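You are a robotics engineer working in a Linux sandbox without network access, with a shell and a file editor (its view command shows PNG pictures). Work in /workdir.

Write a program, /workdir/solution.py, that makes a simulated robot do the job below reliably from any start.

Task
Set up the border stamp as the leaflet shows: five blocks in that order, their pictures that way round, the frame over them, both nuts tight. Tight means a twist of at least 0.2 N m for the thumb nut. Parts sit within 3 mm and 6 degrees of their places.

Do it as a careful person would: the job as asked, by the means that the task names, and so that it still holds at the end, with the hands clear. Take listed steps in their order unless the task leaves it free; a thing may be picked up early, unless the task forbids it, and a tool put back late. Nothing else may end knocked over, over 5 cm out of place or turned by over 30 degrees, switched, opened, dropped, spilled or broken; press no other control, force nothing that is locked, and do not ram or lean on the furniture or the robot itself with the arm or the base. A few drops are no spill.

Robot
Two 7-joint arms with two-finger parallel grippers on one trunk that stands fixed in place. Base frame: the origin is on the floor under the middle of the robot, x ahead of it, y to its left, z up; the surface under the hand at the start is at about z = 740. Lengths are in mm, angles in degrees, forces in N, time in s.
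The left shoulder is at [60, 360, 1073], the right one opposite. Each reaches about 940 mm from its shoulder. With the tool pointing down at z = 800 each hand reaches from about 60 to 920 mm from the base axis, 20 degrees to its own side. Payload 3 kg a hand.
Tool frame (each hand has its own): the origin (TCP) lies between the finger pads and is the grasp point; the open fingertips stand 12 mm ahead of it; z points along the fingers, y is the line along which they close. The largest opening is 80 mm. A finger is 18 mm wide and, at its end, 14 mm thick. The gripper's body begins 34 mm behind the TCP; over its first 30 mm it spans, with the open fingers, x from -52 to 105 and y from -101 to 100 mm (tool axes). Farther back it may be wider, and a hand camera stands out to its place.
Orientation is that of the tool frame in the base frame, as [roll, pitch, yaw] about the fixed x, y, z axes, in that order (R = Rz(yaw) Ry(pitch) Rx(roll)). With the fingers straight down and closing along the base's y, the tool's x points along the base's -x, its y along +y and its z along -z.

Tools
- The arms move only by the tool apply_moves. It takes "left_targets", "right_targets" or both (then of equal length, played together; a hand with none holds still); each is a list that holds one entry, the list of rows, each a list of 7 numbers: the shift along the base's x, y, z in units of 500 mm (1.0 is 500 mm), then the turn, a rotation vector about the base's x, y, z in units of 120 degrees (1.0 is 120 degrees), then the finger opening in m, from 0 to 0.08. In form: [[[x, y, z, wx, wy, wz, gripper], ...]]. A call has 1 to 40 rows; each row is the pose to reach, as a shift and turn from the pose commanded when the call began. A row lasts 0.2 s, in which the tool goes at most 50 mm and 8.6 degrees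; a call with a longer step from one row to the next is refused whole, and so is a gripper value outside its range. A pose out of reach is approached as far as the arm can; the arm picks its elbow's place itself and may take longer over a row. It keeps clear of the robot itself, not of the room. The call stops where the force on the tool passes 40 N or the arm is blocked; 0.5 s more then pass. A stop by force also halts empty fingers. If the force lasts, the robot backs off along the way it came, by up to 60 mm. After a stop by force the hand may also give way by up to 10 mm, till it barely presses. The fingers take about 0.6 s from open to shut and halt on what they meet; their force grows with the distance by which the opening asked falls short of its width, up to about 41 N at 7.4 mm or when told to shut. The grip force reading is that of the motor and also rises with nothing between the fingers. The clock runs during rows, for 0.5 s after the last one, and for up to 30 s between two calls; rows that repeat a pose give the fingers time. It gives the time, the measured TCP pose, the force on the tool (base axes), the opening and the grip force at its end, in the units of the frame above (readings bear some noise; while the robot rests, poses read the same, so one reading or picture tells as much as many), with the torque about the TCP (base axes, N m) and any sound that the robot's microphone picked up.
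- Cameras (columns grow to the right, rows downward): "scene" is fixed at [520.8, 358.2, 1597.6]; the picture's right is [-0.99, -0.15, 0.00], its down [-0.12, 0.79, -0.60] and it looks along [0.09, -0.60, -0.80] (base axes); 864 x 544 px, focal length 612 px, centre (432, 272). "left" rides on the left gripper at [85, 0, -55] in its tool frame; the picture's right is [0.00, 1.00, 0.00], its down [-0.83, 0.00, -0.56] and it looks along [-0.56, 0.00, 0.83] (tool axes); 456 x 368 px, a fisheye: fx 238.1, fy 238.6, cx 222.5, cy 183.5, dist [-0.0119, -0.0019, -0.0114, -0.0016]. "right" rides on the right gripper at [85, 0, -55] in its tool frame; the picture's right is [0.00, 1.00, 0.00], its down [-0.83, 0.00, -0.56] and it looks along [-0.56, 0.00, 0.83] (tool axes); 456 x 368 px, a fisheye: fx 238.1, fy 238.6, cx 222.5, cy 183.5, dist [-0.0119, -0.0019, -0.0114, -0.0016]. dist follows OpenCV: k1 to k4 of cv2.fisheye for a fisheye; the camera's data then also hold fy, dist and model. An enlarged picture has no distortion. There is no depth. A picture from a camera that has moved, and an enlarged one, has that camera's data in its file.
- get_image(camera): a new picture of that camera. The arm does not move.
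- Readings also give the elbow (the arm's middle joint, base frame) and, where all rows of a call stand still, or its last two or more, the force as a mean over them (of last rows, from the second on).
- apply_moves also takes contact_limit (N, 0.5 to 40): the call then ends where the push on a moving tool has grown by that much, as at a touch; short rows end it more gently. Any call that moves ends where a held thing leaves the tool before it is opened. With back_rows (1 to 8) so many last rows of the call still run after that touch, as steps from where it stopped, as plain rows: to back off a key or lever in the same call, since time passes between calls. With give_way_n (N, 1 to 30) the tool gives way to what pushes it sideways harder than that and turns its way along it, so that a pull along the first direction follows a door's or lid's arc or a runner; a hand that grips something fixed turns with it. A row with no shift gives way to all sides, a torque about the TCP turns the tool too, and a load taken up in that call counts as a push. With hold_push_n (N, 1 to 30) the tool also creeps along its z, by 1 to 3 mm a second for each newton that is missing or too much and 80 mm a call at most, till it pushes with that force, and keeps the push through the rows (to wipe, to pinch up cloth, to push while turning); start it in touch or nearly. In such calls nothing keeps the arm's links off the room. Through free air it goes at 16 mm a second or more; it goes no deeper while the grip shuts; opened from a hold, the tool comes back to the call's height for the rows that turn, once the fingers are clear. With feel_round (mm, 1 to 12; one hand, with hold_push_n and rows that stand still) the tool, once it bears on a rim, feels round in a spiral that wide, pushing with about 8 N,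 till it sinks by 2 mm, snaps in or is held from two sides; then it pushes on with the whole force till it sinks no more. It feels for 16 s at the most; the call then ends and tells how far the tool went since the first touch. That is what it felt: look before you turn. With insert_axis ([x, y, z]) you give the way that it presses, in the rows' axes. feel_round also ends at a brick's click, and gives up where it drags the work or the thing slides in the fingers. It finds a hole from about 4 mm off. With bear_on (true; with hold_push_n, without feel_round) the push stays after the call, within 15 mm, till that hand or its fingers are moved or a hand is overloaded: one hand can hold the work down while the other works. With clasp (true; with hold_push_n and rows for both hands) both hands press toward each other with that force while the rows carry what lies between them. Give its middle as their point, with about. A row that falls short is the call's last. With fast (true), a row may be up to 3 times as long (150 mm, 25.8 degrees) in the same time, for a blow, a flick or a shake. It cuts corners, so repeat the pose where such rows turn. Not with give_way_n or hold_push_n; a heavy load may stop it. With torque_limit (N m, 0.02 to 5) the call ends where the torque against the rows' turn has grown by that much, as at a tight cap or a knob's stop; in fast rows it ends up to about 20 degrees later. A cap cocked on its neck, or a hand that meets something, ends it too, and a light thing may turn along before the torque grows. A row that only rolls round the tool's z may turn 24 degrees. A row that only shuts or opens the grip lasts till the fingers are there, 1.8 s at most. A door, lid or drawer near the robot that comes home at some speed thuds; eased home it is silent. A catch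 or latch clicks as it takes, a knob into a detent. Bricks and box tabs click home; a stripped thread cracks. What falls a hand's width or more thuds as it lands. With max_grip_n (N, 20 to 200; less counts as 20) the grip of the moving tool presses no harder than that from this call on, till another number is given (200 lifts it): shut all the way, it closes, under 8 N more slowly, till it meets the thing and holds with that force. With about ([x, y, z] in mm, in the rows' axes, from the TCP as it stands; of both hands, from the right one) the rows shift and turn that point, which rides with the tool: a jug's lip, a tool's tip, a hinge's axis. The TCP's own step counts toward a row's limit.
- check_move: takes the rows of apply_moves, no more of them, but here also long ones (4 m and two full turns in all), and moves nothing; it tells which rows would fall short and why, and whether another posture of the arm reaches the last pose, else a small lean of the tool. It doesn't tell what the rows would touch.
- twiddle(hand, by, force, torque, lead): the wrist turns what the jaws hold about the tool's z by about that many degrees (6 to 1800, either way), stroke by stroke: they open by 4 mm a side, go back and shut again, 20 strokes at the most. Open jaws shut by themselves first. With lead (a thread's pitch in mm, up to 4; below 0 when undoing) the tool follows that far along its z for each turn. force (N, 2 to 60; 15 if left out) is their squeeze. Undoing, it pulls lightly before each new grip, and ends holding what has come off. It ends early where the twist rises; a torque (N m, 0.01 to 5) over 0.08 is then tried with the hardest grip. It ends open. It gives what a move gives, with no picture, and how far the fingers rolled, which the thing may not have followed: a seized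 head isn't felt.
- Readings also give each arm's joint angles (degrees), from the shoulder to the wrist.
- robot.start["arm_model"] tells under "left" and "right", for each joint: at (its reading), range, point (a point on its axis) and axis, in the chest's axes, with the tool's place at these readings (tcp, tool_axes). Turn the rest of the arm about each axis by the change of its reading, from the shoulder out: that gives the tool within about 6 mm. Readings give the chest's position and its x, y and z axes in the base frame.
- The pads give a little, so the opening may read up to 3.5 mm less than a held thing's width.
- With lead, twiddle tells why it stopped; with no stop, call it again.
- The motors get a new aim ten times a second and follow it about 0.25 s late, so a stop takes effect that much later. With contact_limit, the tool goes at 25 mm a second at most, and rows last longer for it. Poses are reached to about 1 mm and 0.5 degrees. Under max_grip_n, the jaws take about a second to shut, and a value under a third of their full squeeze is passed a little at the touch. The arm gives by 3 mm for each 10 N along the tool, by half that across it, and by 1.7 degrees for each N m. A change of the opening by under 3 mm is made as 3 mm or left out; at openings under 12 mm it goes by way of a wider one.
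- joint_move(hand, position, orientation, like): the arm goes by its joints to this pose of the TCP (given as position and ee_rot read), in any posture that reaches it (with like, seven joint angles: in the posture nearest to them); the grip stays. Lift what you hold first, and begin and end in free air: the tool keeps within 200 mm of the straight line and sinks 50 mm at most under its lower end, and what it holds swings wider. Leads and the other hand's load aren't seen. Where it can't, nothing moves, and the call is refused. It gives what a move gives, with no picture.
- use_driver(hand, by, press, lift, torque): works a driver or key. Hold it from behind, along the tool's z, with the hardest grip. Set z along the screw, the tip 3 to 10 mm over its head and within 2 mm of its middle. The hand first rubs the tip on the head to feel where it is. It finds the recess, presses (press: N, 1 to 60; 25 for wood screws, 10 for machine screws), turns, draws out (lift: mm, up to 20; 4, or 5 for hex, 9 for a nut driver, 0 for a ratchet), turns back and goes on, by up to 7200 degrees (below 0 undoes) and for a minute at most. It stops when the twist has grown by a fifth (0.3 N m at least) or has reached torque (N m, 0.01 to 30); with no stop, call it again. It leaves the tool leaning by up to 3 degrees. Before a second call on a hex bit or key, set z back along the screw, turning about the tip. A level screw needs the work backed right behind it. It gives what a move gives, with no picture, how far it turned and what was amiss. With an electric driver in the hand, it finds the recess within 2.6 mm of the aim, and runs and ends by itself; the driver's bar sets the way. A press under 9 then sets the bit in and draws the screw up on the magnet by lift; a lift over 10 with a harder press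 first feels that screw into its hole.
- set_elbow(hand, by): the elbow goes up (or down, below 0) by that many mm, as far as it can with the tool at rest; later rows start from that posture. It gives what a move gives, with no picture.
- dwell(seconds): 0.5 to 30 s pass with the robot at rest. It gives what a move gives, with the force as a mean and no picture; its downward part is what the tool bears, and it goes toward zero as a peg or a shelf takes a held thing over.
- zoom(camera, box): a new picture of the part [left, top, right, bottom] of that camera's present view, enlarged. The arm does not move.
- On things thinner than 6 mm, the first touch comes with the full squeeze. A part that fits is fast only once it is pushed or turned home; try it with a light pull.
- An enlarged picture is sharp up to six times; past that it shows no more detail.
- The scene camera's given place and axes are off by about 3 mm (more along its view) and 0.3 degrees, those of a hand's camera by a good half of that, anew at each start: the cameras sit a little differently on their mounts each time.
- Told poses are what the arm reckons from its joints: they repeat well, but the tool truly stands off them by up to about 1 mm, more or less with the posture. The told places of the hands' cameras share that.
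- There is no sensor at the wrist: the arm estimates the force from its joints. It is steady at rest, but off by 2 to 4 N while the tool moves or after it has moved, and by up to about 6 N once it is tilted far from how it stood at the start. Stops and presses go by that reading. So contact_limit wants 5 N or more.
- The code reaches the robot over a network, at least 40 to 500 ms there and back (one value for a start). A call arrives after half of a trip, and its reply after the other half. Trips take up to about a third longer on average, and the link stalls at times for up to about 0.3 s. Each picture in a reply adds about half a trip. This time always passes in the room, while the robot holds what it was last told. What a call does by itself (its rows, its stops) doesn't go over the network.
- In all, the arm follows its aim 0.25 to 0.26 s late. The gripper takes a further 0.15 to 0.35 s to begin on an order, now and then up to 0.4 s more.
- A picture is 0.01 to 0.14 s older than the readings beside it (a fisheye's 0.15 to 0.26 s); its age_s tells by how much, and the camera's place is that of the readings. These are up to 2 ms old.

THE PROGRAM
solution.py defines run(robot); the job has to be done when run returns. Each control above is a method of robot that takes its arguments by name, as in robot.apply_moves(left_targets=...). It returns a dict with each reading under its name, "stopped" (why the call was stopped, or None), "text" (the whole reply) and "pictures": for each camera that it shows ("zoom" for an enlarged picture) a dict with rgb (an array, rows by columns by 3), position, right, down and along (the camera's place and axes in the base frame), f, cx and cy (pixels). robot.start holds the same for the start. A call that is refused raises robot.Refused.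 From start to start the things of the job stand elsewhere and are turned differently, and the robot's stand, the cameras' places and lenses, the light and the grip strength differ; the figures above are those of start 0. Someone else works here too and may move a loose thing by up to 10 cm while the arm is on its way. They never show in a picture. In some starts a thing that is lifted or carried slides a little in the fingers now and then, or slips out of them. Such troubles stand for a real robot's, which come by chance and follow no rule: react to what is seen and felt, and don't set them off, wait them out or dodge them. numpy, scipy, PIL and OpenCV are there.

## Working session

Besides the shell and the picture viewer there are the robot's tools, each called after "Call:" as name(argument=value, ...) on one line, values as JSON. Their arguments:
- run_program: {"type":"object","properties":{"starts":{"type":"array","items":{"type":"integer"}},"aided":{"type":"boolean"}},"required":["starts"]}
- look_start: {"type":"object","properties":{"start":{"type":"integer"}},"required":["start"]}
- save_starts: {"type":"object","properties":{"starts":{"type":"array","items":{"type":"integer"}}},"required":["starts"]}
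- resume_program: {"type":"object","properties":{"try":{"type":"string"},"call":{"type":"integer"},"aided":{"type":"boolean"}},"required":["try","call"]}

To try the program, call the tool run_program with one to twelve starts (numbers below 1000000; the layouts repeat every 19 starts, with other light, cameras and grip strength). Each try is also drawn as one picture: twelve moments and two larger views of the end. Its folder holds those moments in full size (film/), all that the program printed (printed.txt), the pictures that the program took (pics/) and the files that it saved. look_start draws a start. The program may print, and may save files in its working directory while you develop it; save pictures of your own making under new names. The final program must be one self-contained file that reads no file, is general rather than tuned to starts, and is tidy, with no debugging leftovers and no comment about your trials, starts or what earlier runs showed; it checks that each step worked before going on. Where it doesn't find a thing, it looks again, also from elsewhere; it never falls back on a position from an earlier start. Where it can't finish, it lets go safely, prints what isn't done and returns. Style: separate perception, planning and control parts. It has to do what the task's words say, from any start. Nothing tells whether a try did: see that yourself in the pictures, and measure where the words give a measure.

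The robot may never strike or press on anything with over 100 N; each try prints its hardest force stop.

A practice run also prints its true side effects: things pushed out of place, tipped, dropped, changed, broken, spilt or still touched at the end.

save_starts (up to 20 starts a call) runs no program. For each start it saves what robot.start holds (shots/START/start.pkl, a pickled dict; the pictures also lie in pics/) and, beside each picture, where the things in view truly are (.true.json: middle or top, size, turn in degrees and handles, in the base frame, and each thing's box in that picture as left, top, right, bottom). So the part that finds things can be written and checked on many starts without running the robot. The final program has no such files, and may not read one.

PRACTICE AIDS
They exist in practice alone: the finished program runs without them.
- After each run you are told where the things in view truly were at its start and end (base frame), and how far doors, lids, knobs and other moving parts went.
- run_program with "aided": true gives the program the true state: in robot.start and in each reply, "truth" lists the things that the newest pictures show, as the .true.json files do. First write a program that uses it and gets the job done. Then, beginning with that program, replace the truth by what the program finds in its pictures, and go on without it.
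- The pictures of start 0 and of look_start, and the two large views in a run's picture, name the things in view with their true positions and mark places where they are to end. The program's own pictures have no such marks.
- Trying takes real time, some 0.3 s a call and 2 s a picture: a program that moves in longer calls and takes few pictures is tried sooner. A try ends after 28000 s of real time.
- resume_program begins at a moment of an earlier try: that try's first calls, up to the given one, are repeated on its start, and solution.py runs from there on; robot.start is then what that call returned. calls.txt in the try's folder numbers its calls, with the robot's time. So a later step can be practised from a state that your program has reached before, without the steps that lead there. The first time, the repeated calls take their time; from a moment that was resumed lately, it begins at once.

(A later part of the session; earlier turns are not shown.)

```bash
cd /workdir && sed -n 312,356p src/p3_vision.py; cat src/p4_scene.py src/p5_arm.py
```

```text
def holder_outline(empty_pockets):
    def outline(eye):
        edges = [line_edges((-70, side * 22, 0), (70, side * 22, 0), side * Y, eye, "bright")
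                 for side in (-1, 1)]
        for pocket in empty_pockets:
            edges += rectangle_edges(POCKET_XS[pocket], POCKET_SIZE, 0, eye, "bright", hole=True)
        for x in STUD_XS:
            edges += cylinder_edges(x * X, STUD_RADIUS, STUD_HEIGHT - 1, eye, "grey")
            foot = circle_edges(x * X, STUD_RADIUS, eye, "grey", 24)
            edges.append(foot.only(unit(foot.points - x * X) @ unit((eye - x * X) * (1, 1, 0)) > 0.2))
        return edges
    return outline


def stud_outline(eye):
    """A stud, with the origin in the middle of its tip."""
    return (cylinder_edges(-11 * Z, STUD_RADIUS, 11, eye, None, 0.4)
            + [circle_edges(0 * Z, STUD_TIP_RADIUS, eye, "bright", 40)])


def frame_outline(eye):
    top = FRAME_SIZE[2]
    return (rectangle_edges(0, FRAME_SIZE, top, eye, "bright", corner=5)
            + rectangle_edges(0, FRAME_WINDOW, top, eye, "bright", hole=True)
            + [circle_edges((x, 0, top), FRAME_HOLE_RADIUS, eye, "bright", 24, hole=True) for x in STUD_XS])


def nut_ring_outline(eye):
    face = (NUT_HEIGHT if eye[2] > NUT_HEIGHT / 2 else 0.0) * Z
    return [circle_edges(face, NUT_RING[1], eye, "bright", 60),
            circle_edges(face, NUT_RING[0], eye, "bright", 40, hole=True)]


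def nut_outline(eye):
    """The brass ring, the fluted rim round it and what shows of the other rim."""
    angles, pitch = np.linspace(0, 360, 120, endpoint=False), 360 / NUT_FLUTES
    off_flute = wrap(angles * NUT_FLUTES) / NUT_FLUTES / (0.277 * pitch)
    radii = NUT_RADIUS - NUT_FLUTE_DEPTH * np.maximum(1 - off_flute ** 2, 0)
    rim = radii[:, None] * np.c_[np.cos(np.radians(angles)), np.sin(np.radians(angles)), 0 * angles]
    tangents = np.roll(rim, -1, axis=0) - np.roll(rim, 1, axis=0)
    edges = nut_ring_outline(eye)
    for height, outward in ((0.0, -1), (NUT_HEIGHT, 1)):
        points = rim + height * Z


# ======================================================================================
# Perception: what is known of each thing
# ======================================================================================

class Part:
    """A loose thing. `pose` is how it was last seen; `seat` is its place in the holder's frame."""

    symmetries = [np.eye(4)]  # turns that leave it looking the same
    oriented = True           # whether the pose is known to be the right way round
    level_within = 5.0        # a smaller tilt is taken to be an error of sight

    def __init__(self, name, seat=None):
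        self.name, self.seat = name, seat
        self.pose = None
        self.sure = False     # whether it has been seen closely since it last moved
        self.seated = False

    @property
    def place(self):
        return carry(self.pose, self.middle)

    def boxes(self):
        return self.shape.at(self.pose)

    def seats(self, holder):
        return [holder @ self.seat @ symmetry for symmetry in self.symmetries]

    def nearest_seat(self, holder, pose):
        return min(self.seats(holder), key=lambda seat: pose_gap(seat, pose)[1])

    def note(self, pose, views):
        """Takes in a pose that was fitted to these views."""
        self.pose = levelled(pose, self.middle) if tilt_of(pose) < self.level_within else pose
        self.sure = True

    def is_in_seat(self, holder):
        distance, angle = pose_gap(self.pose, self.nearest_seat(holder, self.pose))
        return self.oriented and distance < 2.5 and angle < 5.0


class Block(Part):
    shape, middle, field = BLOCK, BLOCK_MIDDLE, 100.0
    entry, standoff = POCKET_DEPTH, (0.0, 0.0, POCKET_DEPTH + 12)
    attitudes = [np.eye(4), turn(Y, 92), turn(Y, -92), turn(X, 98), turn(X, -98)]

    def __init__(self, colour, motif=None, pocket=None):
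        super().__init__(f"{colour} block",
                         None if pocket is None else shift(POCKET_XS[pocket], 0, -POCKET_DEPTH))
        self.colour, self.motif, self.pocket = colour, motif, pocket
        self.reversible = motif is None or lopsidedness(motif) < 0.035
        self.oriented = self.reversible
        if self.reversible:
            self.symmetries = [np.eye(4), turn(Z, 180)]

    def spot(self, views):
        return [found for view in views for found in spot_blocks(view, self.colour, TABLE_Z + 24)]

    def locate(self, views, near):
        self.oriented = self.reversible
        return locate_block(views, self.colour, near)

    def refine(self, views, pose, **spreads):
        return fit_outline(views, block_outline(self.colour), pose, (3, 2, 1, 0.5, 0.5), **spreads)

    def note(self, pose, views):
        if not self.reversible:
            score = max((way_round(view, pose, self.motif) for view in views), key=abs)
            if abs(score) > 0.35 * lopsidedness(self.motif):
                pose, self.oriented = pose @ turn(Z, 0 if score > 0 else 180), True
        super().note(pose, views)


class Nut(Part):
    shape, middle, field = NUT, NUT_HEIGHT / 2 * Z, 80.0
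    entry, standoff = STUD_PLAIN_END, (0.0, 0.0, STUD_PLAIN_END + 25)
    attitudes = [np.eye(4), turn(X, 180)]
    symmetries = [turn(Z, angle) for angle in np.arange(NUT_FLUTES) * 360 / NUT_FLUTES]

    def __init__(self, name, stud):
        super().__init__(name, shift(STUD_XS[stud], 0, STUD_HEIGHT - STUD_PLAIN_END))
        self.tight = False

    def spot(self, views):
        return [found for view in views for found in spot_nuts(view, TABLE_Z + 18)]

    def locate(self, views, near):
        return locate_nut(views, near)

    def refine(self, views, pose, **spreads):
        return refine_nut(views, pose, **spreads)

    def height_over_frame(self, holder):
        return carry(invert(holder), self.pose[:3, 3])[2] - FRAME_SEAT_Z - FRAME_SIZE[2]

    def is_in_seat(self, holder):
        offset = carry(invert(holder @ self.seat), self.pose[:3, 3])
        return (np.hypot(*offset[:2]) < 3.0 and offset[2] < 2.5 and tilt_of(self.pose) < 10
                and self.height_over_frame(holder) > -2.5)


class Frame(Part):
    shape, middle, field = FRAME, FRAME_SIZE[2] / 2 * Z, 300.0
    entry = BLOCK_TOP + BLOCK_RELIEF - POCKET_DEPTH
    standoff = (0.0, -50.0, entry + 18)
    attitudes = [np.eye(4)]
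    symmetries = [np.eye(4), turn(Z, 180)]
    level_within = 1.0

    def __init__(self):
        super().__init__("frame", shift(z=FRAME_SEAT_Z))

    def spot(self, views):
        poses = (spot_frame(views, TABLE_Z + height) for height in (22, 7, 57))
        return [(1.0, pose[:3, 3]) for pose in itertools.islice((p for p in poses if p is not None), 1)]

    def locate(self, views, near):
        return locate_frame(views)

    def refine(self, views, pose, **spreads):
        return fit_outline(views, frame_outline, pose, (3, 2, 1, 0.5, 0.5), **spreads)

    def is_in_seat(self, holder):
        distance, angle = pose_gap(self.pose, self.nearest_seat(holder, self.pose))
        return distance < 2.5 and angle < 1.5


class Scene:
    """The holder, the leaflet and the parts, and the room that they leave."""

    GROUND_GIVE = 2.0  # the ground is modelled this much too low, as fingertips may come close to it

    def __init__(self):
        self.holder = self.leaflet = None
        self.parts = []

    def blocks_in_row(self):
        return [part for part in self.parts if isinstance(part, Block) and part.seat is not None]

    def empty_pockets(self):
        taken = [block.pocket for block in self.blocks_in_row() if block.seated]
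        return [pocket for pocket in range(len(POCKET_XS)) if pocket not in taken]

    def fixtures(self):
        """The table, the board with the holder, the leaflet and the bounds of the work place."""
        boxes = Boxes.spanning((250, 1500, -1200, 1200, TABLE_Z - 100, TABLE_Z - self.GROUND_GIVE))
        if self.holder is None:
            return boxes + Boxes.spanning((800, 1500, -1200, 1200, TABLE_Z, TABLE_Z + 200))
        length, width, top = MAT_SIZE[0] / 2 + 3, MAT_SIZE[1] / 2 + 3, TABLE_Z + MAT_SIZE[2] - HOLDER_Z
        board = HOLDER + FRAME_RESTS + Boxes.spanning(
            (-length, length, -width, width, top - 20, top - self.GROUND_GIVE), (575, 700, -600, 600, -100, 700))
        leaflet = (LEAFLET.at(self.leaflet) if self.leaflet is not None else
                   Boxes.spanning((-500, 500, 0, 297, -60, 0)).at(self.holder @ shift(0, 120, -53) @ turn(X, 63)))
        return boxes + board.at(self.holder) + leaflet

    def obstacles(self, without=(), seated=()):
        """Everything but the parts `without`, with the parts `seated` taken to be in their seats."""
        boxes = self.fixtures()
        for part in self.parts:
            if part in seated:
                boxes += part.shape.at(self.holder @ part.seat)
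            elif part.pose is not None and part not in without:
                boxes += part.boxes()
        return boxes


# ======================================================================================
# Planning: the arms
# ======================================================================================

DOWN = pose_of(np.diag([-1.0, 1.0, -1.0]))  # fingers down, camera on the robot's side
FINGERTIP = 12.0                            # ahead of the TCP
CAMERA_MOUNT = np.array([85.0, 0.0, -55.0])
GRIPPER_BODY = Boxes.spanning(
    (-22, 22, -101, 101, -60, -34), (-29, 29, -103, 103, -112, -60), (-52, -29, -17, 17, -82, -45),
    (79, 110, -17, 17, -82, -48), (29, 85, -8, 8, -97, -68), (-45, 45, -100, 90, -150, -108),
    (-45, 45, -45, 45, -260, -150))


def finger_boxes(opening):
    """Both fingers in the tool frame: the pad and two steps of the slanting shank."""
    spans = []
    for side in (-1, 1):
        for half, inner, outer, low, high in ((9, 0, 14, -6, FINGERTIP), (10, 7, 20, -15, -6),
                                              (11, 10, 26, -34, -15)):
            spans.append((-half, half, side * (opening / 2 + inner), side * (opening / 2 + outer),
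                          low, high))
    return Boxes.spanning(*spans)


class ArmModel:
    """Kinematics of one arm, to tell which poses it reaches with its elbow up."""

    STRETCH = 706.0      # shoulder to wrist, a little short of straight
    JOINT_MARGIN = np.array([5, 5, 5, 5, 90, 40, 14.0])  # keeps the wrist from flipping, too
    LINK_RADIUS = 62.0

    def __init__(self, start, side):
        model = start["arm_model"][side]
        chest = pose_of(np.transpose(start["chest axes"]), start["chest position"])
        self.zero = np.array(model["at"], float)
        self.limits = np.array(model["range"], float)
        self.points = carry(chest, model["point"])
        self.axes = unit(np.array(model["axis"]) @ chest[:3, :3].T)
        self.tool = chest @ pose_of(np.transpose(model["tool_axes"]), model["tcp"])
        self.shoulder = self.points[0]
        wrist = carry(invert(self.tool), self.points[5])
        self.wrist_behind, self.wrist_beside = -wrist[2], np.hypot(*wrist[:2])

    def forward(self, joints):
        """The tool's pose, and a point and the axis of each joint."""
        chain, points, axes = np.eye(4), np.empty((7, 3)), np.empty((7, 3))
        for k, angle in enumerate(joints - self.zero):
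            points[k], axes[k] = carry(chain, self.points[k]), chain[:3, :3] @ self.axes[k]
            step = turn(self.axes[k], angle)
            step[:3, 3] = self.points[k] - step[:3, :3] @ self.points[k]
            chain = chain @ step
        return chain @ self.tool, points, axes

    def _first_guess(self, target):
        joints = np.array([0.0, 20.0, 0.0, 100.0, 0.0, 60.0, 0.0])
        joints[0] = heading(target[:3, 3] - self.shoulder) * np.sign(self.axes[0, 2])
        tool, _, axes = self.forward(joints)
        aligned = swing(tool[:3, 2], target[:3, 2]) @ tool
        joints[6] = rotation_vector(target[:3, :3] @ aligned[:3, :3].T) @ target[:3, 2]
        joints[6] *= np.sign(axes[6] @ tool[:3, 2])
        return joints

    def within_stretch(self, target):
        """Whether the wrist, which sits behind and beside the tool's axis, is near enough."""
        behind = carry(target, (0, 0, -self.wrist_behind)) - self.shoulder
        along = behind @ target[:3, 2]
        across = np.sqrt(behind @ behind - along ** 2) - self.wrist_beside
        return np.hypot(along, across) < self.STRETCH + 4

    def solve(self, target):
        """Joint angles for a pose, or None where it is not comfortably within reach."""
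        if not self.within_stretch(target):
            return None
        joints = self._first_guess(target)
        for _ in range(25):
            tool, points, axes = self.forward(joints)
            error = np.r_[(target[:3, 3] - tool[:3, 3]) / 300,
                          np.radians(rotation_vector(target[:3, :3] @ tool[:3, :3].T)),
                          -0.05 * np.radians(joints[2])]
            if np.abs(error[:6]).max() < 2e-3:
                break
            slopes = np.vstack([np.cross(axes, tool[:3, 3] - points).T / 300, axes.T,
                                0.05 * np.eye(7)[2]])
            step = np.linalg.solve(slopes.T @ slopes + 1e-3 * np.eye(7), slopes.T @ error)
            joints = joints + np.degrees(step) / max(1.0, np.abs(step).max() / 0.5)
            joints[3] = max(joints[3], 30.0)
        else:
            return None
        middle = self.limits.mean(1)
        joints = middle + wrap(joints - middle)
        spare = np.ptp(self.limits, axis=1) / 2 - np.abs(joints - middle)
        if (spare < self.JOINT_MARGIN).any() or np.linalg.norm(points[4] - self.shoulder) > self.STRETCH:
            return None
        return joints

    def forearm_clearance(self, joints, obstacles):
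        points = self.forward(joints)[1]
        return obstacles.distance(np.linspace(points[3], points[4], 6)).min() - self.LINK_RADIUS


def stance_of(pose):
    """A tool pose as place, lean (a level rotation vector) and yaw, which blend well."""
    lean = swing(-Z, pose[:3, 2])
    return np.r_[pose[:3, 3], rotation_vector(lean)[:2], heading(-lean[:3, :3].T @ pose[:3, 0])]


def pose_from(stance):
    lean = np.r_[stance[3:5], 0.0]
    return shift(*stance[:3]) @ turn(unit(lean), np.linalg.norm(lean)) @ turn(Z, stance[5]) @ DOWN


def straight_rows(first, last, step):
    """Poses on the straight way between two that lie close together, one for each row."""
    spin = rotation_vector(last[:3, :3] @ first[:3, :3].T)
    way, angle = last[:3, 3] - first[:3, 3], np.linalg.norm(spin)
    count = int(np.ceil(max(np.linalg.norm(way) / step, angle / 6.0, 1.0)))
    return [shift(*way * part) @ turned_in_place(first, turn(unit(spin), angle * part))
            for part in np.arange(1, count + 1) / count]


def rows_between(stances, step=45.0):
    """Poses through the stances, close enough for one row each, with a pause at each corner."""
    poses = []
    for a, b in zip(stances, stances[1:]):
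        change = b - a
        turning = np.linalg.norm(change[3:5]) + abs(change[5])
        if np.linalg.norm(change[:3]) + turning < 0.01:
            continue
        count = int(np.ceil(max(np.linalg.norm(change[:3]) / step, turning / 8.0)))
        poses += poses[-1:] + [pose_from(a + change * k / count) for k in range(1, count + 1)]
    return poses or [pose_from(stances[-1])]


def plan_route(arm, pose, joints, target, shape, keep_outs):
    """Rows that take the tool, of this shape, to the target in free air; None if there are none.

    `keep_outs` holds pairs of boxes and the gap to keep from them, which may narrow near the ends.
    """
    goal_joints = arm.solve(target)
    if goal_joints is None:
        return None
    first, last = stance_of(pose), stance_of(target)
    change = (goal_joints - joints) * np.sign(arm.axes[:, 2])
    expected = change[0] + change[2] + change[6]
    last[5] = first[5] + expected + wrap(last[5] - first[5] - expected)

    def keeps_clear(rows, boxes, gap):
        at_first, at_last = (shape.at(end).clearance(boxes) - 0.5 for end in (pose, target))
        return all(shape.at(row).clearance(boxes) >= min(gap, at_first + 0.25 * pose_gap(row, pose)[0],
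                                                         at_last + 0.25 * pose_gap(row, target)[0])
                   for row in rows)

    def drawn_back(stance, height, pull):
        moved = stance.copy()
        moved[2] = max(stance[2], height)
        moved[:2] -= pull * unit(stance[:2] - arm.shoulder[:2])
        return moved

    ways = [[first, last]]
    for pull, rise in itertools.product((0, 90, 180), (140, 200)):
        height = TABLE_Z + rise
        ways.append([first, drawn_back(first, height, 0), drawn_back(first, height, pull),
                     drawn_back(last, height, pull), drawn_back(last, height, 0), last])
    for way in ways:
        rows = rows_between(way)
        if (all(pose_gap(row, pose)[0] < 60 or arm.within_stretch(row) for row in rows)
                and all(keeps_clear(rows_between(way, step=15.0), *keep_out) for keep_out in keep_outs)):
            return rows
    return None
```

```bash
cd /workdir && cat src/p6_plan.py src/p7_control.py; cat dev/base.py dev/env.py
```

```text
# ======================================================================================
# Planning: where to look from
# ======================================================================================

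# Loose things may lie anywhere up to this height, known or not.
CLUTTER = Boxes.spanning((250, 1500, -1200, 1200, TABLE_Z - 100, TABLE_Z + 47))


def plan_view(arm, pose, point, distance, obstacles, elevation=60.0, earlier=(), size=12.0):
    """A tool pose near the present one whose camera sees a point, from another side than `earlier`."""
    shape = GRIPPER_BODY + finger_boxes(80)
    present = stance_of(pose)
    options = []
    for yaw, (pitch, slant), stretch in itertools.product(
            range(-180, 180, 15), ((0, 20), (0, 30), (0, 42), (12, 22), (-15, 18), (-15, 35), (-30, 25)),
            (1.0, 1.3, 1.7)):
        axes = (turn(Z, yaw) @ turn(Y, pitch) @ DOWN)[:3, :3]
        ray = axes @ (-np.sin(np.radians(slant)), 0.0, np.cos(np.radians(slant)))
        eye = point - stretch * distance * ray
        tool = pose_of(axes, eye - axes @ CAMERA_MOUNT)
        cost = (abs(wrap(yaw - present[5])) / 90 + abs(90 - slant + pitch - elevation) / 10 + abs(pitch) / 30
                + 5 * (stretch - 1) + sum(max(0.0, 40 - angle_between(eye - point, other - point))
                                          for other in earlier) / 6)
        if arm.within_stretch(tool):
            cost += 8 * obstacles.near(point, 200).hide(eye, point + size * CORNERS * (1, 1, 0.4), size).mean()
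            options.append((cost, tool))
    for _, tool in sorted(options, key=lambda option: option[0]):
        if shape.at(tool).clearance(obstacles + CLUTTER) > 18 and arm.solve(tool) is not None:
            return tool
    return None


# ======================================================================================
# Planning: grasps and the steps that bring a part to its seat
# ======================================================================================

APPROACH = 50.0  # the straight way along the fingers to a grasp and back
LIFT = 55.0


@dataclass(eq=False)
class Grasp:
    tool: np.ndarray  # the tool's pose in the part's frame
    width: float
    cost: float
    seats: bool       # whether the part can be put into its seat when held so

    def openings(self):
        return self.width + 15, self.width + 7


@dataclass
class Step:
    """One pick and place; the part goes to `rest` on the table, or into its seat if that is None."""
    side: str
    grasp: Grasp
    opening: float
    rest: np.ndarray | None = None


@cache
def grasps_of(kind):
    grasps = []
    if kind is Block:
        for spin, pitch, height, back in itertools.product(
                (0, 90, 180, 270), range(-130, 131, 10), (24, 29), (0, 4, 7)):
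            tool = shift(z=height) @ turn(Z, spin) @ turn(Y, pitch) @ DOWN @ shift(z=-3 - back)
            if (carry(tool, 3 * Z)[2] < 33.5 and finger_boxes(BLOCK_WIDTH).at(tool).clearance(BLOCK_FOOT) > 1.5
                    and GRIPPER_BODY.at(tool).clearance(BLOCK) > 4):
                grasps.append(Grasp(tool, BLOCK_WIDTH, abs(pitch) / 40 + back / 8 + (height - 24) / 8,
                                    spin % 180 == 0 and abs(pitch) <= 20))
    elif kind is Nut:
        for symmetry, pitch, back in itertools.product(Nut.symmetries, range(-100, 101, 10), (8, 10.5, 5)):
            tool = shift(z=9) @ symmetry @ turn(Y, pitch) @ DOWN @ shift(z=-back)
            grasps.append(Grasp(tool, 25.6, abs(pitch) / 25 + abs(back - 8) / 5, abs(pitch) <= 20))
    else:
        for symmetry, along, pitch, roll, back in itertools.product(
                Frame.symmetries, (0, -15, 15, -30, 30), (0, -8, 8), (0, -6, 6), (0.7, 2.0)):
            tool = shift(along) @ symmetry @ turn(Y, pitch) @ turn(X, roll) @ DOWN @ shift(z=-FINGERTIP - back)
            grasps.append(Grasp(tool, FRAME_SIZE[1], abs(along) / 10 + abs(pitch) / 4 + abs(roll) / 2 + back,
                                pitch == roll == 0))
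    return grasps


@cache
def approach_shapes(opening):
    """The room that the fingers and the gripper's body take up on their way to a grasp."""
    return finger_boxes(opening).swept_back(APPROACH), GRIPPER_BODY.swept_back(APPROACH)


def lean_of(tool):
    return angle_between(tool[:3, 2], -Z)


def standing_on_table(part, attitude, spot):
    pose = attitude @ shift(*-part.middle)
    return shift(spot[0], spot[1], TABLE_Z - part.shape.at(pose).lowest()) @ pose


class Planner:
    """Chooses the next step for a part: into its seat if it can, else by way of the table."""

    FINGER_GAP, BODY_GAP = 2.4, 6.0
    STEEPEST = 60.0  # the tool leans no more than this

    def __init__(self, scene, arms):
        self.scene, self.arms = scene, arms
        self.barred = []  # tool poses at which something went wrong

    def spare_room(self, tool, opening, obstacles):
        """How much more room than it needs the gripper has at a pose and on its way there."""
        fingers, body = approach_shapes(opening)
        spare = fingers.at(tool).clearance(obstacles.near(tool[:3, 3], 120)) - self.FINGER_GAP
        return spare if spare < 0 else min(spare, body.at(tool).clearance(obstacles) - self.BODY_GAP)

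    def reaches(self, side, tool, obstacles):
        arm = self.arms[side]
        if any(distance < 10 and angle < 7 for distance, angle in (pose_gap(tool, bad) for bad in self.barred)):
            return False
        for pose in (tool, tool @ shift(z=-APPROACH), shift(z=LIFT) @ tool):
            joints = arm.solve(pose)
            if joints is None or arm.forearm_clearance(joints, obstacles) < 0:
                return False
        return True

    def can_work_at(self, side, tool, opening, obstacles):
        return (self.arms[side].within_stretch(tool) and self.spare_room(tool, opening, obstacles) >= 0
                and self.reaches(side, tool, obstacles))

    def picks(self, side, part, pose, obstacles, grasps, margin=0.0):
        """The grasps that take the part where it lies, the best first, as (cost, grasp, opening)."""
        queue = []
        for number, grasp in enumerate(grasps):
            tool = pose @ grasp.tool
            if lean_of(tool) < self.STEEPEST and abs(tool[2, 1]) < 0.5 and self.arms[side].within_stretch(tool):
                queue.append((grasp.cost + lean_of(tool) / 30, number, None))
        heapq.heapify(queue)
        while queue:
            cost, number, opening = heapq.heappop(queue)
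            grasp = grasps[number]
            if opening is None:
                rooms = [(self.spare_room(pose @ grasp.tool, opening, obstacles), opening)
                         for opening in grasp.openings()]
                spare, opening = max(rooms, key=lambda room: min(room[0], 2.5) + 0.2 * room[1] * (room[0] >= margin))
                if spare >= margin:
                    narrow = (grasp.openings()[0] - opening) / 8
                    heapq.heappush(queue, (cost + narrow + max(0.0, 3 - spare) / 3, number, opening))
            elif self.reaches(side, pose @ grasp.tool, obstacles):
                yield cost, grasp, opening

    def seat_for(self, side, part, held, obstacles):
        """The seat for a part that lies so in the hand, with the camera on the holder's right."""
        holder = self.scene.holder
        seat = max(part.seats(holder), key=lambda seat: (seat @ invert(held))[:3, 0] @ holder[:3, 0])
        tool = seat @ invert(held)
        fits = tool[:3, 0] @ holder[:3, 0] > 0.8 and self.can_work_at(side, tool, part_width(part) + 12, obstacles)
        return seat if fits else None

    def straight_to_seat(self, part, pose, obstacles):
        grasps = [grasp for grasp in grasps_of(type(part)) if grasp.seats]
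        for side in self.arms:
            for _, grasp, opening in self.picks(side, part, pose, obstacles, grasps):
                if self.seat_for(side, part, invert(grasp.tool), self.scene.fixtures()) is not None:
                    return Step(side, grasp, opening)
        return None

    def free_spots(self, part, near):
        """Places on the table in front of the mat with room for the part, the nearest first."""
        spots = [carry(self.scene.holder, (x, y, TABLE_Z - HOLDER_Z + 10))
                 for x in range(-300, 301, 50) for y in (-185, -235, -285)]
        others = Boxes()
        for other in self.scene.parts:
            if other is not part and other.pose is not None:
                others += other.boxes()
        gaps = others.distance(np.array(spots))
        spots = [spot for spot, gap in zip(spots, gaps) if gap > 55 and spot[0] > 390]
        return sorted(spots, key=lambda spot: np.linalg.norm(spot - near))[:7:2] or spots

    def rest_for(self, side, part, held, opening, attitude, pose, obstacles, suits=lambda rest: True):
        """Where the hand can let go of a part so that it settles in this attitude; None if nowhere."""
        closing = invert(held)[:3, 1]
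        for lean in sorted(range(-15, 16, 5), key=abs):
            leaning = attitude @ turn(closing, lean)
            tool = standing_on_table(part, leaning, (0, 0)) @ invert(held)
            if (lean_of(tool) < self.STEEPEST and abs(tool[2, 1]) < 0.5
                    and finger_boxes(opening).at(tool).lowest() > TABLE_Z + 0.4
                    and GRIPPER_BODY.at(tool).lowest() > TABLE_Z + self.BODY_GAP):
                break
        else:
            return None
        present = heading((pose @ invert(held))[:3, 1]) - heading(tool[:3, 1])
        for spot, change in itertools.product(self.free_spots(part, carry(pose, part.middle)),
                                              sorted(range(-180, 180, 20), key=abs)):
            spin = turn(Z, present + change)
            rest = standing_on_table(part, spin @ leaning, spot)
            if (part.shape.at(shift(z=25) @ rest).clearance(obstacles) > 12
                    and part.shape.at(shift(z=3) @ rest).clearance(obstacles) > 4.5
                    and self.can_work_at(side, rest @ invert(held), opening, obstacles)
                    and suits(standing_on_table(part, spin @ attitude, spot))):
                return rest
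        return None

    def by_way_of_table(self, part, pose, obstacles, attitudes, suits, margin=0.0):
        for side in self.arms:
            picks = self.picks(side, part, pose, obstacles, grasps_of(type(part)), margin)
            for (_, grasp, opening), attitude in ((pick, attitude) for pick in picks for attitude in attitudes):
                rest = self.rest_for(side, part, invert(grasp.tool), opening, attitude, pose, obstacles, suits)
                if rest is not None:
                    return Step(side, grasp, opening, rest)
        return None

    def step_aside(self, part):
        """A step that lays the part on the table, from where its way on is as short as can be."""
        obstacles = self.scene.obstacles(without=[part])
        turns = (-12, 12) if part.oriented else (-12, 12, 168, 192)

        def ready(rest):
            return all(self.straight_to_seat(part, turned_in_place(rest, turn(Z, angle)), obstacles) for angle in turns)

        def can_be_stood_up(rest):
            return self.by_way_of_table(part, rest, obstacles, part.attitudes[:1], lambda _: True) is not None

        upright = [attitude for attitude in part.attitudes if abs(attitude[2, 2]) > 0.9]
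        lying = [attitude for attitude in part.attitudes if abs(attitude[2, 2]) < 0.9]
        return (self.by_way_of_table(part, part.pose, obstacles, upright, ready)
                or self.by_way_of_table(part, part.pose, obstacles, lying, can_be_stood_up))

    def next_step(self, part):
        step = self.straight_to_seat(part, part.pose, self.scene.obstacles(without=[part])) if part.oriented else None
        return step or self.step_aside(part)

    def can_take(self, part, obstacles, margin=0.0):
        return any(next(self.picks(side, part, part.pose, obstacles, grasps_of(type(part)), margin), None)
                   for side in self.arms)

    def would_be_shut_in(self, part, earlier):
        """Whether the parts that are seated before it would keep the hand from this one."""
        obstacles = self.scene.obstacles(without=[part], seated=earlier)
        if isinstance(part, Frame):
            return self.straight_to_seat(part, part.pose, obstacles) is None
        return not self.can_take(part, obstacles, margin=1.5)

    def neighbour_in_the_way(self, part):
        """A loose part of the job that can be taken and keeps the hand from this one, or None."""
        loose = [other for other in self.scene.parts
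                 if other is not part and other.seat is not None and not other.seated and other.pose is not None
                 and np.linalg.norm(other.place - part.place) < 200
                 and self.can_take(other, self.scene.obstacles(without=[other]))]
        loose.sort(key=lambda other: np.linalg.norm(other.place - part.place))
        for count in range(1, len(loose) + 1):
            if self.can_take(part, self.scene.obstacles(without=[part] + loose[:count])):
                return loose[count - 1]
        return None

    def any_rest(self, side, part, held, opening, pose):
        obstacles = self.scene.obstacles(without=[part])
        rests = (self.rest_for(side, part, held, opening, attitude, pose, obstacles) for attitude in part.attitudes)
        return next((rest for rest in rests if rest is not None), None)


def part_width(part):
    return grasps_of(type(part))[0].width


# ======================================================================================
# Control: one hand and its camera
# ======================================================================================

class Hand:
    """Moves one arm, works its gripper and takes its pictures."""

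    def __init__(self, robot, side):
        self.robot, self.side = robot, side
        self.arm = ArmModel(robot.start, side)
        self.opening = 80.0
        self.camera_offset = np.zeros(3)
        self._note(robot.start)
        self._first_view, self._first_pose = View(robot.start["pictures"][side]), self.pose

    def _note(self, reply):
        def reading(name):
            return np.array(reply[f"{self.side}_{name}"], float)

        axes = Rotation.from_euler("xyz", reading("ee_rot"), degrees=True).as_matrix()
        self.pose = pose_of(axes, reading("position"))
        self.joints, self.width = reading("joint angles"), float(reading("width"))
        self.force, self.moment = reading("wrist_force"), reading("moment")
        self.stopped = reply.get("stopped")
        return reply

    def shape(self):
        return GRIPPER_BODY + finger_boxes(self.width)

    def follow(self, poses, **options):
        """Runs through the poses, one a row; tells whether nothing stopped it."""
        for k in range(0, len(poses), 20):
            rows = [[*((pose[:3, 3] - self.pose[:3, 3]) / 500).tolist(),
                     *(rotation_vector(pose[:3, :3] @ self.pose[:3, :3].T) / 120).tolist(),
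                     self.opening / 1000] for pose in poses[k:k + 20]]
            self._note(self.robot.apply_moves(**{f"{self.side}_targets": [rows]}, **options))
            if self.stopped:
                return False
        return True

    def glide(self, target, step=20.0, rest=2, **options):
        """Goes straight to a pose close by."""
        return self.follow(straight_rows(self.pose, target, step) + [target] * rest, **options)

    def settle(self, target):
        """Takes out what is left of the way to a pose in free air."""
        for _ in range(3):
            distance, angle = pose_gap(self.pose, target)
            if distance < 0.2 and angle < 0.15:
                break
            self.glide(target)

    def set_opening(self, opening):
        self.opening = float(opening)
        self.follow([self.pose] * 3)

    def look(self, blind=Boxes()):
        reply = self.robot.get_image(camera=self.side)
        return View(reply["pictures"][self.side], self.camera_offset, self.shape().at(self.pose) + blind)

    def zoom(self, point, field, blind=Boxes()):
        """An enlarged picture of a field this wide round a point."""
        lens = self._first_view
        point = carry(self._first_pose @ invert(self.pose), point)
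        half = float(np.clip(field / 2 / lens.pixel_size(point), 30, lens.size.min() / 2 - 1))
        middle = np.clip(lens.project(point), half, lens.size - half)
        box = [int(edge) for edge in np.r_[middle - half, middle + half]]
        reply = self.robot.zoom(camera=self.side, box=box)
        return View(reply["pictures"]["zoom"], self.camera_offset, self.shape().at(self.pose) + blind)


import pickle,sys,time
np.set_printoptions(suppress=True,linewidth=200,precision=2)
class Spy:
    """robot wrapper: logs calls, keeps truth"""
    def __init__(s,r):
        s.r=r;s.start=r.start;s.Refused=r.Refused;s.truth={};s.n=0;s.note(r.start);s.pics=[]
    def note(s,rep):
        seen={}
        for t in rep.get('truth',[]) or []: seen.setdefault(t['name'],[]).append(t)
        for k,v in seen.items():
            s.truth[k]=v+[o for o in s.truth.get(k,[]) if 'nut' in k and len(v)<2 and all(np.linalg.norm(np.array(o['centre'])-n['centre'])>15 for n in v)][:1]
    def __getattr__(s,name):
        f=getattr(s.r,name)
        def call(**kw):
            rep=f(**kw);s.n+=1;s.note(rep)
            if 'time_s' in rep: s.last=rep
            if rep.get('stopped'): print(f'   [{s.n} {name}] stopped:',rep['stopped'])
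            return rep
        return call
def st(h,tag=''):
    print(f'[{h.robot.n}] {tag}',stance_of(h.pose),'w',h.width,'F',h.force,'M',h.moment,'t',h.robot.last['time_s'])
import sys,pickle,time,glob
exec(''.join(open(p).read() for p in sorted(glob.glob('src/p*.py'))))
np.set_printoptions(suppress=True,linewidth=200,precision=2)
def mkview(p,T,off=(0,0,0),w=80): return View(p,np.array(off,float),(GRIPPER_BODY+finger_boxes(w)).at(T))
def draw(v,outline,pose,im=None,col=(0,255,255)):
    im=np.ascontiguousarray(v.rgb.clip(0,255).astype('u1')) if im is None else im
    for e in outline(carry(invert(pose),v.eye)):
        P=carry(pose,e.points)
        if len(P)==0: continue
        for u in v.project(P[v.shows(P)]): im[int(round(u[1])),int(round(u[0]))]=col
    return im
```

```bash
cd /workdir && cat dev/exp1.py; echo ------; cat dev/exp2.py; echo -----; cat dev/exp3.py; echo ----; cat dev/layouts.py; python3 dev/layouts.py | head -80
```

```text
def run(robot):
    sys.stdout=open('out.txt','w',buffering=1)
    robot=Spy(robot);R,L=Hand(robot,'right'),Hand(robot,'left')
    T=lambda n:[v for k,v in robot.truth.items() if k.startswith(n)][0][0]
    kx,ky,_=T('clamp')['centre'];kx+=82
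    holder=shift(kx,ky,792)@turn(Z,-90)
    obst=Boxes.spanning((0,1200,-900,900,600,790))+HOLDER.at(holder)+Boxes.spanning((-65,65,-12,12,0,32)).at(holder)
    def travel(h,target,held=Boxes()):
        rows=plan_route(h.arm,h.pose,h.joints,target,h.shape()+held,obst)
        if rows is None:
            print('no route',h.arm.solve(target));rows=rows_between([stance_of(h.pose),stance_of(target)])
        h.follow(rows+[target]*2)
    def viewpose(P,az,dist,off=25,tilt=0):
        Rm=turn(Z,az)@turn(Y,tilt)@DOWN
        d=Rm[:3,:3]@np.array([-np.sin(np.radians(off)),0,np.cos(np.radians(off))])
        return pose_of(Rm[:3,:3],np.array(P)-d*dist-Rm[:3,:3]@CAMERA_MOUNT)
    travel(L,shift(380,400,1050)@DOWN)
    V=[]
    for az in (-60,0,150,90):
        travel(R,viewpose(holder[:3,3],az,170));V.append(R.zoom(holder[:3,3],240))
    fits=[fit_outline([v],holder_outline(range(5)),holder,(6,4,2,1,.5,.5),1) for v in V]
    A=np.vstack([np.c_[np.eye(3),-v.axes] for v in V]+[[0,0,1,0,0,0]]);b=np.r_[np.concatenate([x.pose[:3,3] for x in fits]),792]
    x=np.linalg.lstsq(A,b,rcond=None)[0];R.camera_offset=x[3:];print('calib',x,np.abs(A@x-b).max())
    holder=pose_of(fits[-1].pose[:3,:3],x[:3])
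    # frame to the table
    g=shift(kx-82,ky,757+12.5)@turn(Z,90)@DOWN
    R.opening=60;travel(R,shift(z=80)@g);R.glide(shift(z=15)@g);R.settle(shift(z=15)@g);R.zoom(g[:3,3],200);R.glide(g,contact_limit=8);st(R,'at frame')
    R.set_opening(0);st(R,'gripped');R.glide(shift(z=25)@g);st(R,'lifted');R.zoom(R.pose[:3,3],220)
    p=shift(-110,0,-17)@g;R.glide(shift(z=42)@p);R.glide(shift(z=4)@p);R.glide(shift(z=-3)@p,step=1,rest=0,contact_limit=5);st(R,'laid')
    R.set_opening(60);R.glide(shift(z=120)@p);R.look();print(T('clamp'))
    for k,col in enumerate(['orange','yellow','pink','blue']):
        t=T(col);c=np.array(t['centre']);B=shift(c[0],c[1],c[2]-19.6)@turn(Z,t['yaw'])
        G=shift(z=27)@turn(Z,180)@DOWN
        if R.arm.solve(B@G) is None or R.arm.solve(shift(z=45)@B@G) is None: G=shift(z=27)@DOWN;print('reversed')
        if R.arm.solve(B@G) is None: print('unreachable')
        R.opening=36;travel(R,shift(z=48)@B@G);R.settle(shift(z=48)@B@G)
        f=fit_outline([R.zoom(c,90)],block_outline(col),B);print(col,'seen',f.pose[:3,3]-B[:3,3],f.support)
        B=shift(*f.pose[:2,3],B[2,3])@turn(Z,heading(f.pose[:3,0]))
        R.settle(shift(z=30)@B@G);R.glide(B@G,step=5,contact_limit=8);st(R,'at block');held=invert(R.pose)@B
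        R.set_opening(0);st(R,'gripped');R.glide(shift(z=100)@B@G,step=30)
        goal=holder@shift(POCKET_XS[k],0,-8)
        if G[0,0]<0: goal=goal@turn(Z,180)
        hover=shift(z=8+12)@goal@invert(held)
        travel(R,shift(z=50)@hover,BLOCK.at(held));R.glide(hover);R.settle(hover)
        v=R.zoom(carry(R.pose@held,(0,0,8)),90);f=fit_outline([v],block_outline(col),R.pose@held,(3,2,1,.5,.5))
        h2=invert(R.pose)@f.pose;print(' in hand',h2[:3,3]-held[:3,3],rotation_vector(h2@invert(held)),f.support)
        v=R.zoom(carry(goal,(25,0,8)),150,BLOCK.at(f.pose));fh=fit_outline([v],holder_outline(range(k,5)),holder,(2,1,.5,.5),0.2,2)
        print(' holder',fh.pose[:3,3]-holder[:3,3],rotation_vector(fh.pose@invert(holder)),fh.support)
        goal=fh.pose@invert(holder)@goal;tgt=goal@invert(h2)
        R.glide(shift(z=11)@tgt);R.settle(shift(z=11)@tgt);R.zoom(carry(goal,(0,0,12)),70)
        R.glide(shift(z=-3)@tgt,step=2,rest=0,contact_limit=8);st(R,'in');print(' off',R.pose[:3,3]-tgt[:3,3])
        R.set_opening(32);R.glide(shift(z=60)@tgt);R.zoom(carry(goal,(0,0,20)),90);print(T(col)['centre'],T(col)['yaw'],T(col)['tilt'],T('stamp holder')['centre'])
        R.glide(shift(z=100)@tgt)
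    st(R,'end')
    holder=fh.pose
    c=T('clamp')['centre'];F=shift(c[0],c[1],740)@turn(Z,T('clamp')['yaw']);g=F@shift(z=13)@turn(Z,180)@DOWN
    R.opening=60;travel(R,shift(z=70)@g);R.settle(shift(z=70)@g)
    f=fit_outline([R.zoom(carry(F,(40,0,0)),200)],frame_outline,F,(4,2,1,.5,.5));print('frame',f.pose[:3,3]-F[:3,3],rotation_vector(f.pose@invert(F)),f.support)
    F=shift(*f.pose[:2,3],740)@turn(Z,heading(f.pose[:3,0]));g=F@shift(z=12.5)@turn(Z,180)@DOWN
    R.glide(shift(z=10)@g);R.settle(shift(z=10)@g);R.glide(g,step=2,contact_limit=6);st(R,'at frame');held=invert(R.pose)@F
    R.set_opening(0);st(R,'gripped');R.glide(shift(z=110)@g,step=30);st(R,'lifted')
    tgt=holder@invert(held);side=shift(-50,0,50)@tgt;R.glide(side,step=30);R.settle(side)
    f=fit_outline([R.zoom(carry(R.pose@held,(55,0,0)),130)],frame_outline,R.pose@held,(3,2,1,.5,.5));h2=invert(R.pose)@f.pose
    print(' in hand',h2[:3,3]-held[:3,3],rotation_vector(h2@invert(held)),f.support)
    blocks=Boxes()
    for k in range(4): blocks=blocks+BLOCK.at(holder@shift(POCKET_XS[k],0,-8))
    fh=fit_outline([R.zoom(carry(holder,(45,0,0)),180,FRAME.at(f.pose)+blocks)],holder_outline([4]),holder,(2,1,.5,.5),0.2,2)
    print(' holder',fh.pose[:3,3]-holder[:3,3],rotation_vector(fh.pose@invert(holder)),fh.support)
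    tgt=fh.pose@invert(h2);R.glide(shift(z=45)@tgt);R.glide(shift(z=36)@tgt);R.settle(shift(z=35)@tgt);R.zoom(carry(holder,(50,0,30)),130)
    R.glide(shift(z=-3)@tgt,step=3,rest=0,contact_limit=8);st(R,'on');print(' off',R.pose[:3,3]-tgt[:3,3]);R.zoom(carry(holder,(50,0,0)),150)
    print(T('clamp'))
------
def run(robot):
    sys.stdout=open('out.txt','w',buffering=1)
    now=robot.start;robot=Spy(robot);robot.start=pickle.load(open('/workdir/shots/0/start.pkl','rb'))
    R=Hand(robot,'right');R._note(now);R.camera_offset=np.array([-0.52,-1.07,-0.96-0.8*0.83]+np.array([0,0.8*0.56,0]));R.opening=0
    holder=shift(648.5,-147.9,792.8)@turn(Z,-90)
    obst=Boxes.spanning((0,1200,-900,900,600,790))+HOLDER.at(holder)+Boxes.spanning((-65,65,-12,12,0,32)).at(holder)
    def travel(h,target,held=Boxes()):
        rows=plan_route(h.arm,h.pose,h.joints,target,h.shape()+held,obst)
        if rows is None:
            print('no route',h.arm.solve(target));rows=rows_between([stance_of(h.pose),stance_of(target)])
        h.follow(rows+[target]*2)
    def tw(**kw):
        r=robot.twiddle(hand='right',**kw);R._note(r);print('TW',kw,[l for l in r['text'].split('\n') if not l.startswith(('left','right_','chest','truth'))][:6]);st(R)
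    R.set_opening(56);R.glide(shift(z=80)@R.pose)
    for c,sx in (((765,-402),100),((547,72),-100)):
        N=shift(*c,747);g=shift(z=17)@N@turn(Z,90 if sx>0 else 30)@DOWN
        R.opening=45;travel(R,shift(z=45)@g);R.settle(shift(z=45)@g)
        f=refine_nut([R.zoom(carry(N,(0,0,7)),70)],N,tilt_spread=0.3);print('nut',f.pose[:3,3]-N[:3,3],f.support);N=shift(*f.pose[:3,3]);g=shift(*N[:2,3],764)@pose_of(g[:3,:3])
        R.glide(shift(z=20)@g);R.settle(shift(z=20)@g);R.glide(g,step=5,contact_limit=8);held=invert(R.pose)@N
        R.set_opening(0);st(R,'gripped');R.glide(shift(z=90)@g,step=30)
        top=holder@shift(sx,0,STUD_HEIGHT);tgt=shift(*top[:3,3])@turn(Z,0 if sx>0 else 60)@invert(held)
        travel(R,shift(z=60)@tgt,NUT.at(held));R.glide(shift(z=25)@tgt);R.settle(shift(z=25)@tgt)
        v=R.zoom(carry(R.pose@held,(0,0,7)),60);f=refine_nut([v],R.pose@held,tilt_spread=2);h2=invert(R.pose)@f.pose
        print(' in hand',h2[:3,3]-held[:3,3],rotation_vector(h2@invert(held)),f.support)
        v=R.zoom(top[:3,3],50,NUT.at(f.pose));fs=fit_outline([v],stud_outline,top,(2,1,.5,.4),.1,1);print(' stud',fs.pose[:3,3]-top[:3,3],fs.support);top=fs.pose
        tgt=shift(*top[:3,3])@shift(*(R.pose[:3,3]-f.pose[:3,3]))@pose_of(tgt[:3,:3])
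        R.glide(shift(z=3)@tgt);R.settle(shift(z=3)@tgt);R.zoom(top[:3,3],60)
        R.glide(shift(z=-8)@tgt,step=1,rest=0,contact_limit=6);st(R,'touch');print(' off',R.pose[:3,3]-tgt[:3,3]);R.zoom(top[:3,3],60)
        print([(t['centre'],t['yaw'],t['tilt']) for t in robot.truth['thumb nut']+robot.truth['stamp holder']+robot.truth['stamp kit board']])
        tw(by=360,lead=1.0,force=15,torque=0.35);R.zoom(top[:3,3],70);print([(t['centre'],t['yaw'],t['tilt']) for t in robot.truth['thumb nut']+robot.truth['stamp holder']+robot.truth['stamp kit board']])
        for k in range(4):
            tw(by=1800,lead=1.0,force=15,torque=0.35);R.zoom(top[:3,3],70);print([(t['centre'],t['yaw'],t['tilt']) for t in robot.truth['thumb nut']+robot.truth['stamp holder']+robot.truth['stamp kit board']])
            if R.stopped: break
        R.opening=45;R.glide(shift(z=70)@R.pose)
-----
def run(robot):
    sys.stdout=open('out.txt','w',buffering=1)
    now=robot.start;robot=Spy(robot);robot.start=pickle.load(open('/workdir/shots/0/start.pkl','rb'))
    R=Hand(robot,'right');R._note(now);R.camera_offset=np.array([-0.52,-0.62,-1.6]);R.opening=40
    def tr(): R.zoom(R.pose[:3,3]+[0,0,-8],90);print([(t['centre'],t['yaw'],t['tilt']) for t in robot.truth['thumb nut'][:1]+robot.truth['stamp holder']+robot.truth['stamp kit board']])
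    for lim in (0.25,0.35,0.5,0.7):
        g=shift(647.5,-49.3,815)@turn(Z,90)@DOWN;R.opening=36;R.glide(g);R.settle(g);st(R,'open')
        R.set_opening(0);R.follow([R.pose]*3);st(R,'shut');p=R.pose
        R.follow([p@turn(Z,a) for a in np.arange(1,21)*1.5],torque_limit=lim);st(R,f'lim {lim}')
        r=robot.dwell(seconds=1);R._note(r);st(R,'dwell');print([l for l in r['text'].split('\n') if 'right_m' in l or 'sound' in l]);tr()
        R.set_opening(36);st(R,'open');tr()
----
import json,glob
for s in range(19):
    th={}
    for f in glob.glob(f'shots/{s}/pics/*.true.json'):
        for t in json.load(open(f))['things']:
            th[(t['name'],tuple(round(c/8) for c in t['centre']))]=t
    print(s,' | '.join(f"{t['name'][:3]} {t['centre'][0]:.0f},{t['centre'][1]:.0f}"+(f",{t['centre'][2]:.0f} t{t['tilt']:.0f}" if t.get('tilt') else '') for t in sorted(th.values(),key=lambda t:t['name']) if any(k in t['name'] for k in ('block','nut','frame','leaf')) and 'green' not in t['name']))
0 blu 666,19 | cla 566,-149 | ora 732,-254 | pin 669,-468 | red 744,77 | thu 547,72 | thu 765,-402 | yel 755,-51
1 blu 791,-160 | cla 616,-149 | ora 837,-269 | pin 779,-362 | red 806,105 | thu 642,101 | thu 572,-422,751 t42 | yel 752,126
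2 blu 810,-28 | cla 616,-149 | ora 787,-337 | pin 776,-227 | red 743,21 | thu 611,154 | thu 833,-253 | yel 799,-181
3 blu 717,212,751 t92 | cla 616,-149 | ora 794,-333 | pin 759,-409 | red 789,23 | thu 675,81 | thu 587,-339 | yel 769,-206
4 blu 746,-87 | cla 566,-199 | ora 712,-325 | pin 544,-439 | red 809,-148,751 t92 | thu 578,8 | thu 597,-442 | yel 715,120
5 blu 709,76 | cla 566,-149 | ora 539,-430 | pin 605,-342 | red 707,-147 | thu 702,-261 | thu 512,-309 | yel 756,13
6 blu 729,57 | cla 616,-199 | ora 785,-435 | pin 712,-430 | red 772,-14 | thu 597,-16 | thu 652,-515 | yel 791,-110
7 blu 787,-58 | cla 566,-149 | ora 739,-386 | pin 586,-405 | red 681,200,763 t16 | thu 555,145 | thu 704,-306 | yel 630,42
8 blu 788,-131 | cla 566,-149 | ora 734,-272 | pin 611,-384 | red 668,146 | thu 577,147 | thu 715,-356 | yel 658,53
9 blu 711,-13 | cla 566,-149 | ora 583,-463 | pin 508,-118 | red 717,113 | sta 929,-216 | thu 554,64 | thu 533,-294 | yel 728,-198
10 blu 850,32,751 t92 | cla 616,-149 | ora 741,-418 | pin 762,-236 | red 752,-178 | thu 646,130 | thu 701,-488,748 t11 | yel 798,-183
11 blu 718,-180 | cla 566,-149 | ora 661,-469 | pin 709,-295 | red 757,-5 | thu 600,4 | thu 543,-438 | yel 794,-211
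12 blu 728,-155 | cla 566,-249 | ora 745,-323 | pin 488,-394,752 t98 | red 712,-40 | thu 617,-56 | thu 606,-402 | yel 785,0
13 blu 725,137 | cla 616,-149 | ora 789,-282 | pin 753,-435 | red 768,210,751 t92 | thu 653,10 | thu 837,-304 | yel 814,-85
14 blu 740,-103 | cla 566,-149 | ora 618,-471 | pin 643,-390 | red 807,130,752 t98 | thu 597,114 | thu 529,-362 | yel 654,198
15 blu 726,-63 | cla 566,-199 | ora 598,-414 | pin 779,-458,764 t20 | red 657,94 | thu 616,-41 | thu 706,-525 | yel 813,-148,752 t98
16 blu 768,117 | cla 616,-199 | ora 845,-271,761 t64 | pin 748,-400 | red 800,-99 | thu 633,10 | thu 775,-310 | yel 691,106
17 blu 743,84 | cla 616,-149 | ora 761,-349 | pin 656,-412 | red 754,-110 | thu 636,57 | thu 746,-255 | yel 850,-148,751 t92
18 blu 852,86,751 t92 | cla 616,-149 | ora 834,-226,763 t20 | pin 765,-257 | red 786,-146 | thu 607,7 | thu 659,-372 | yel 836,-103
```

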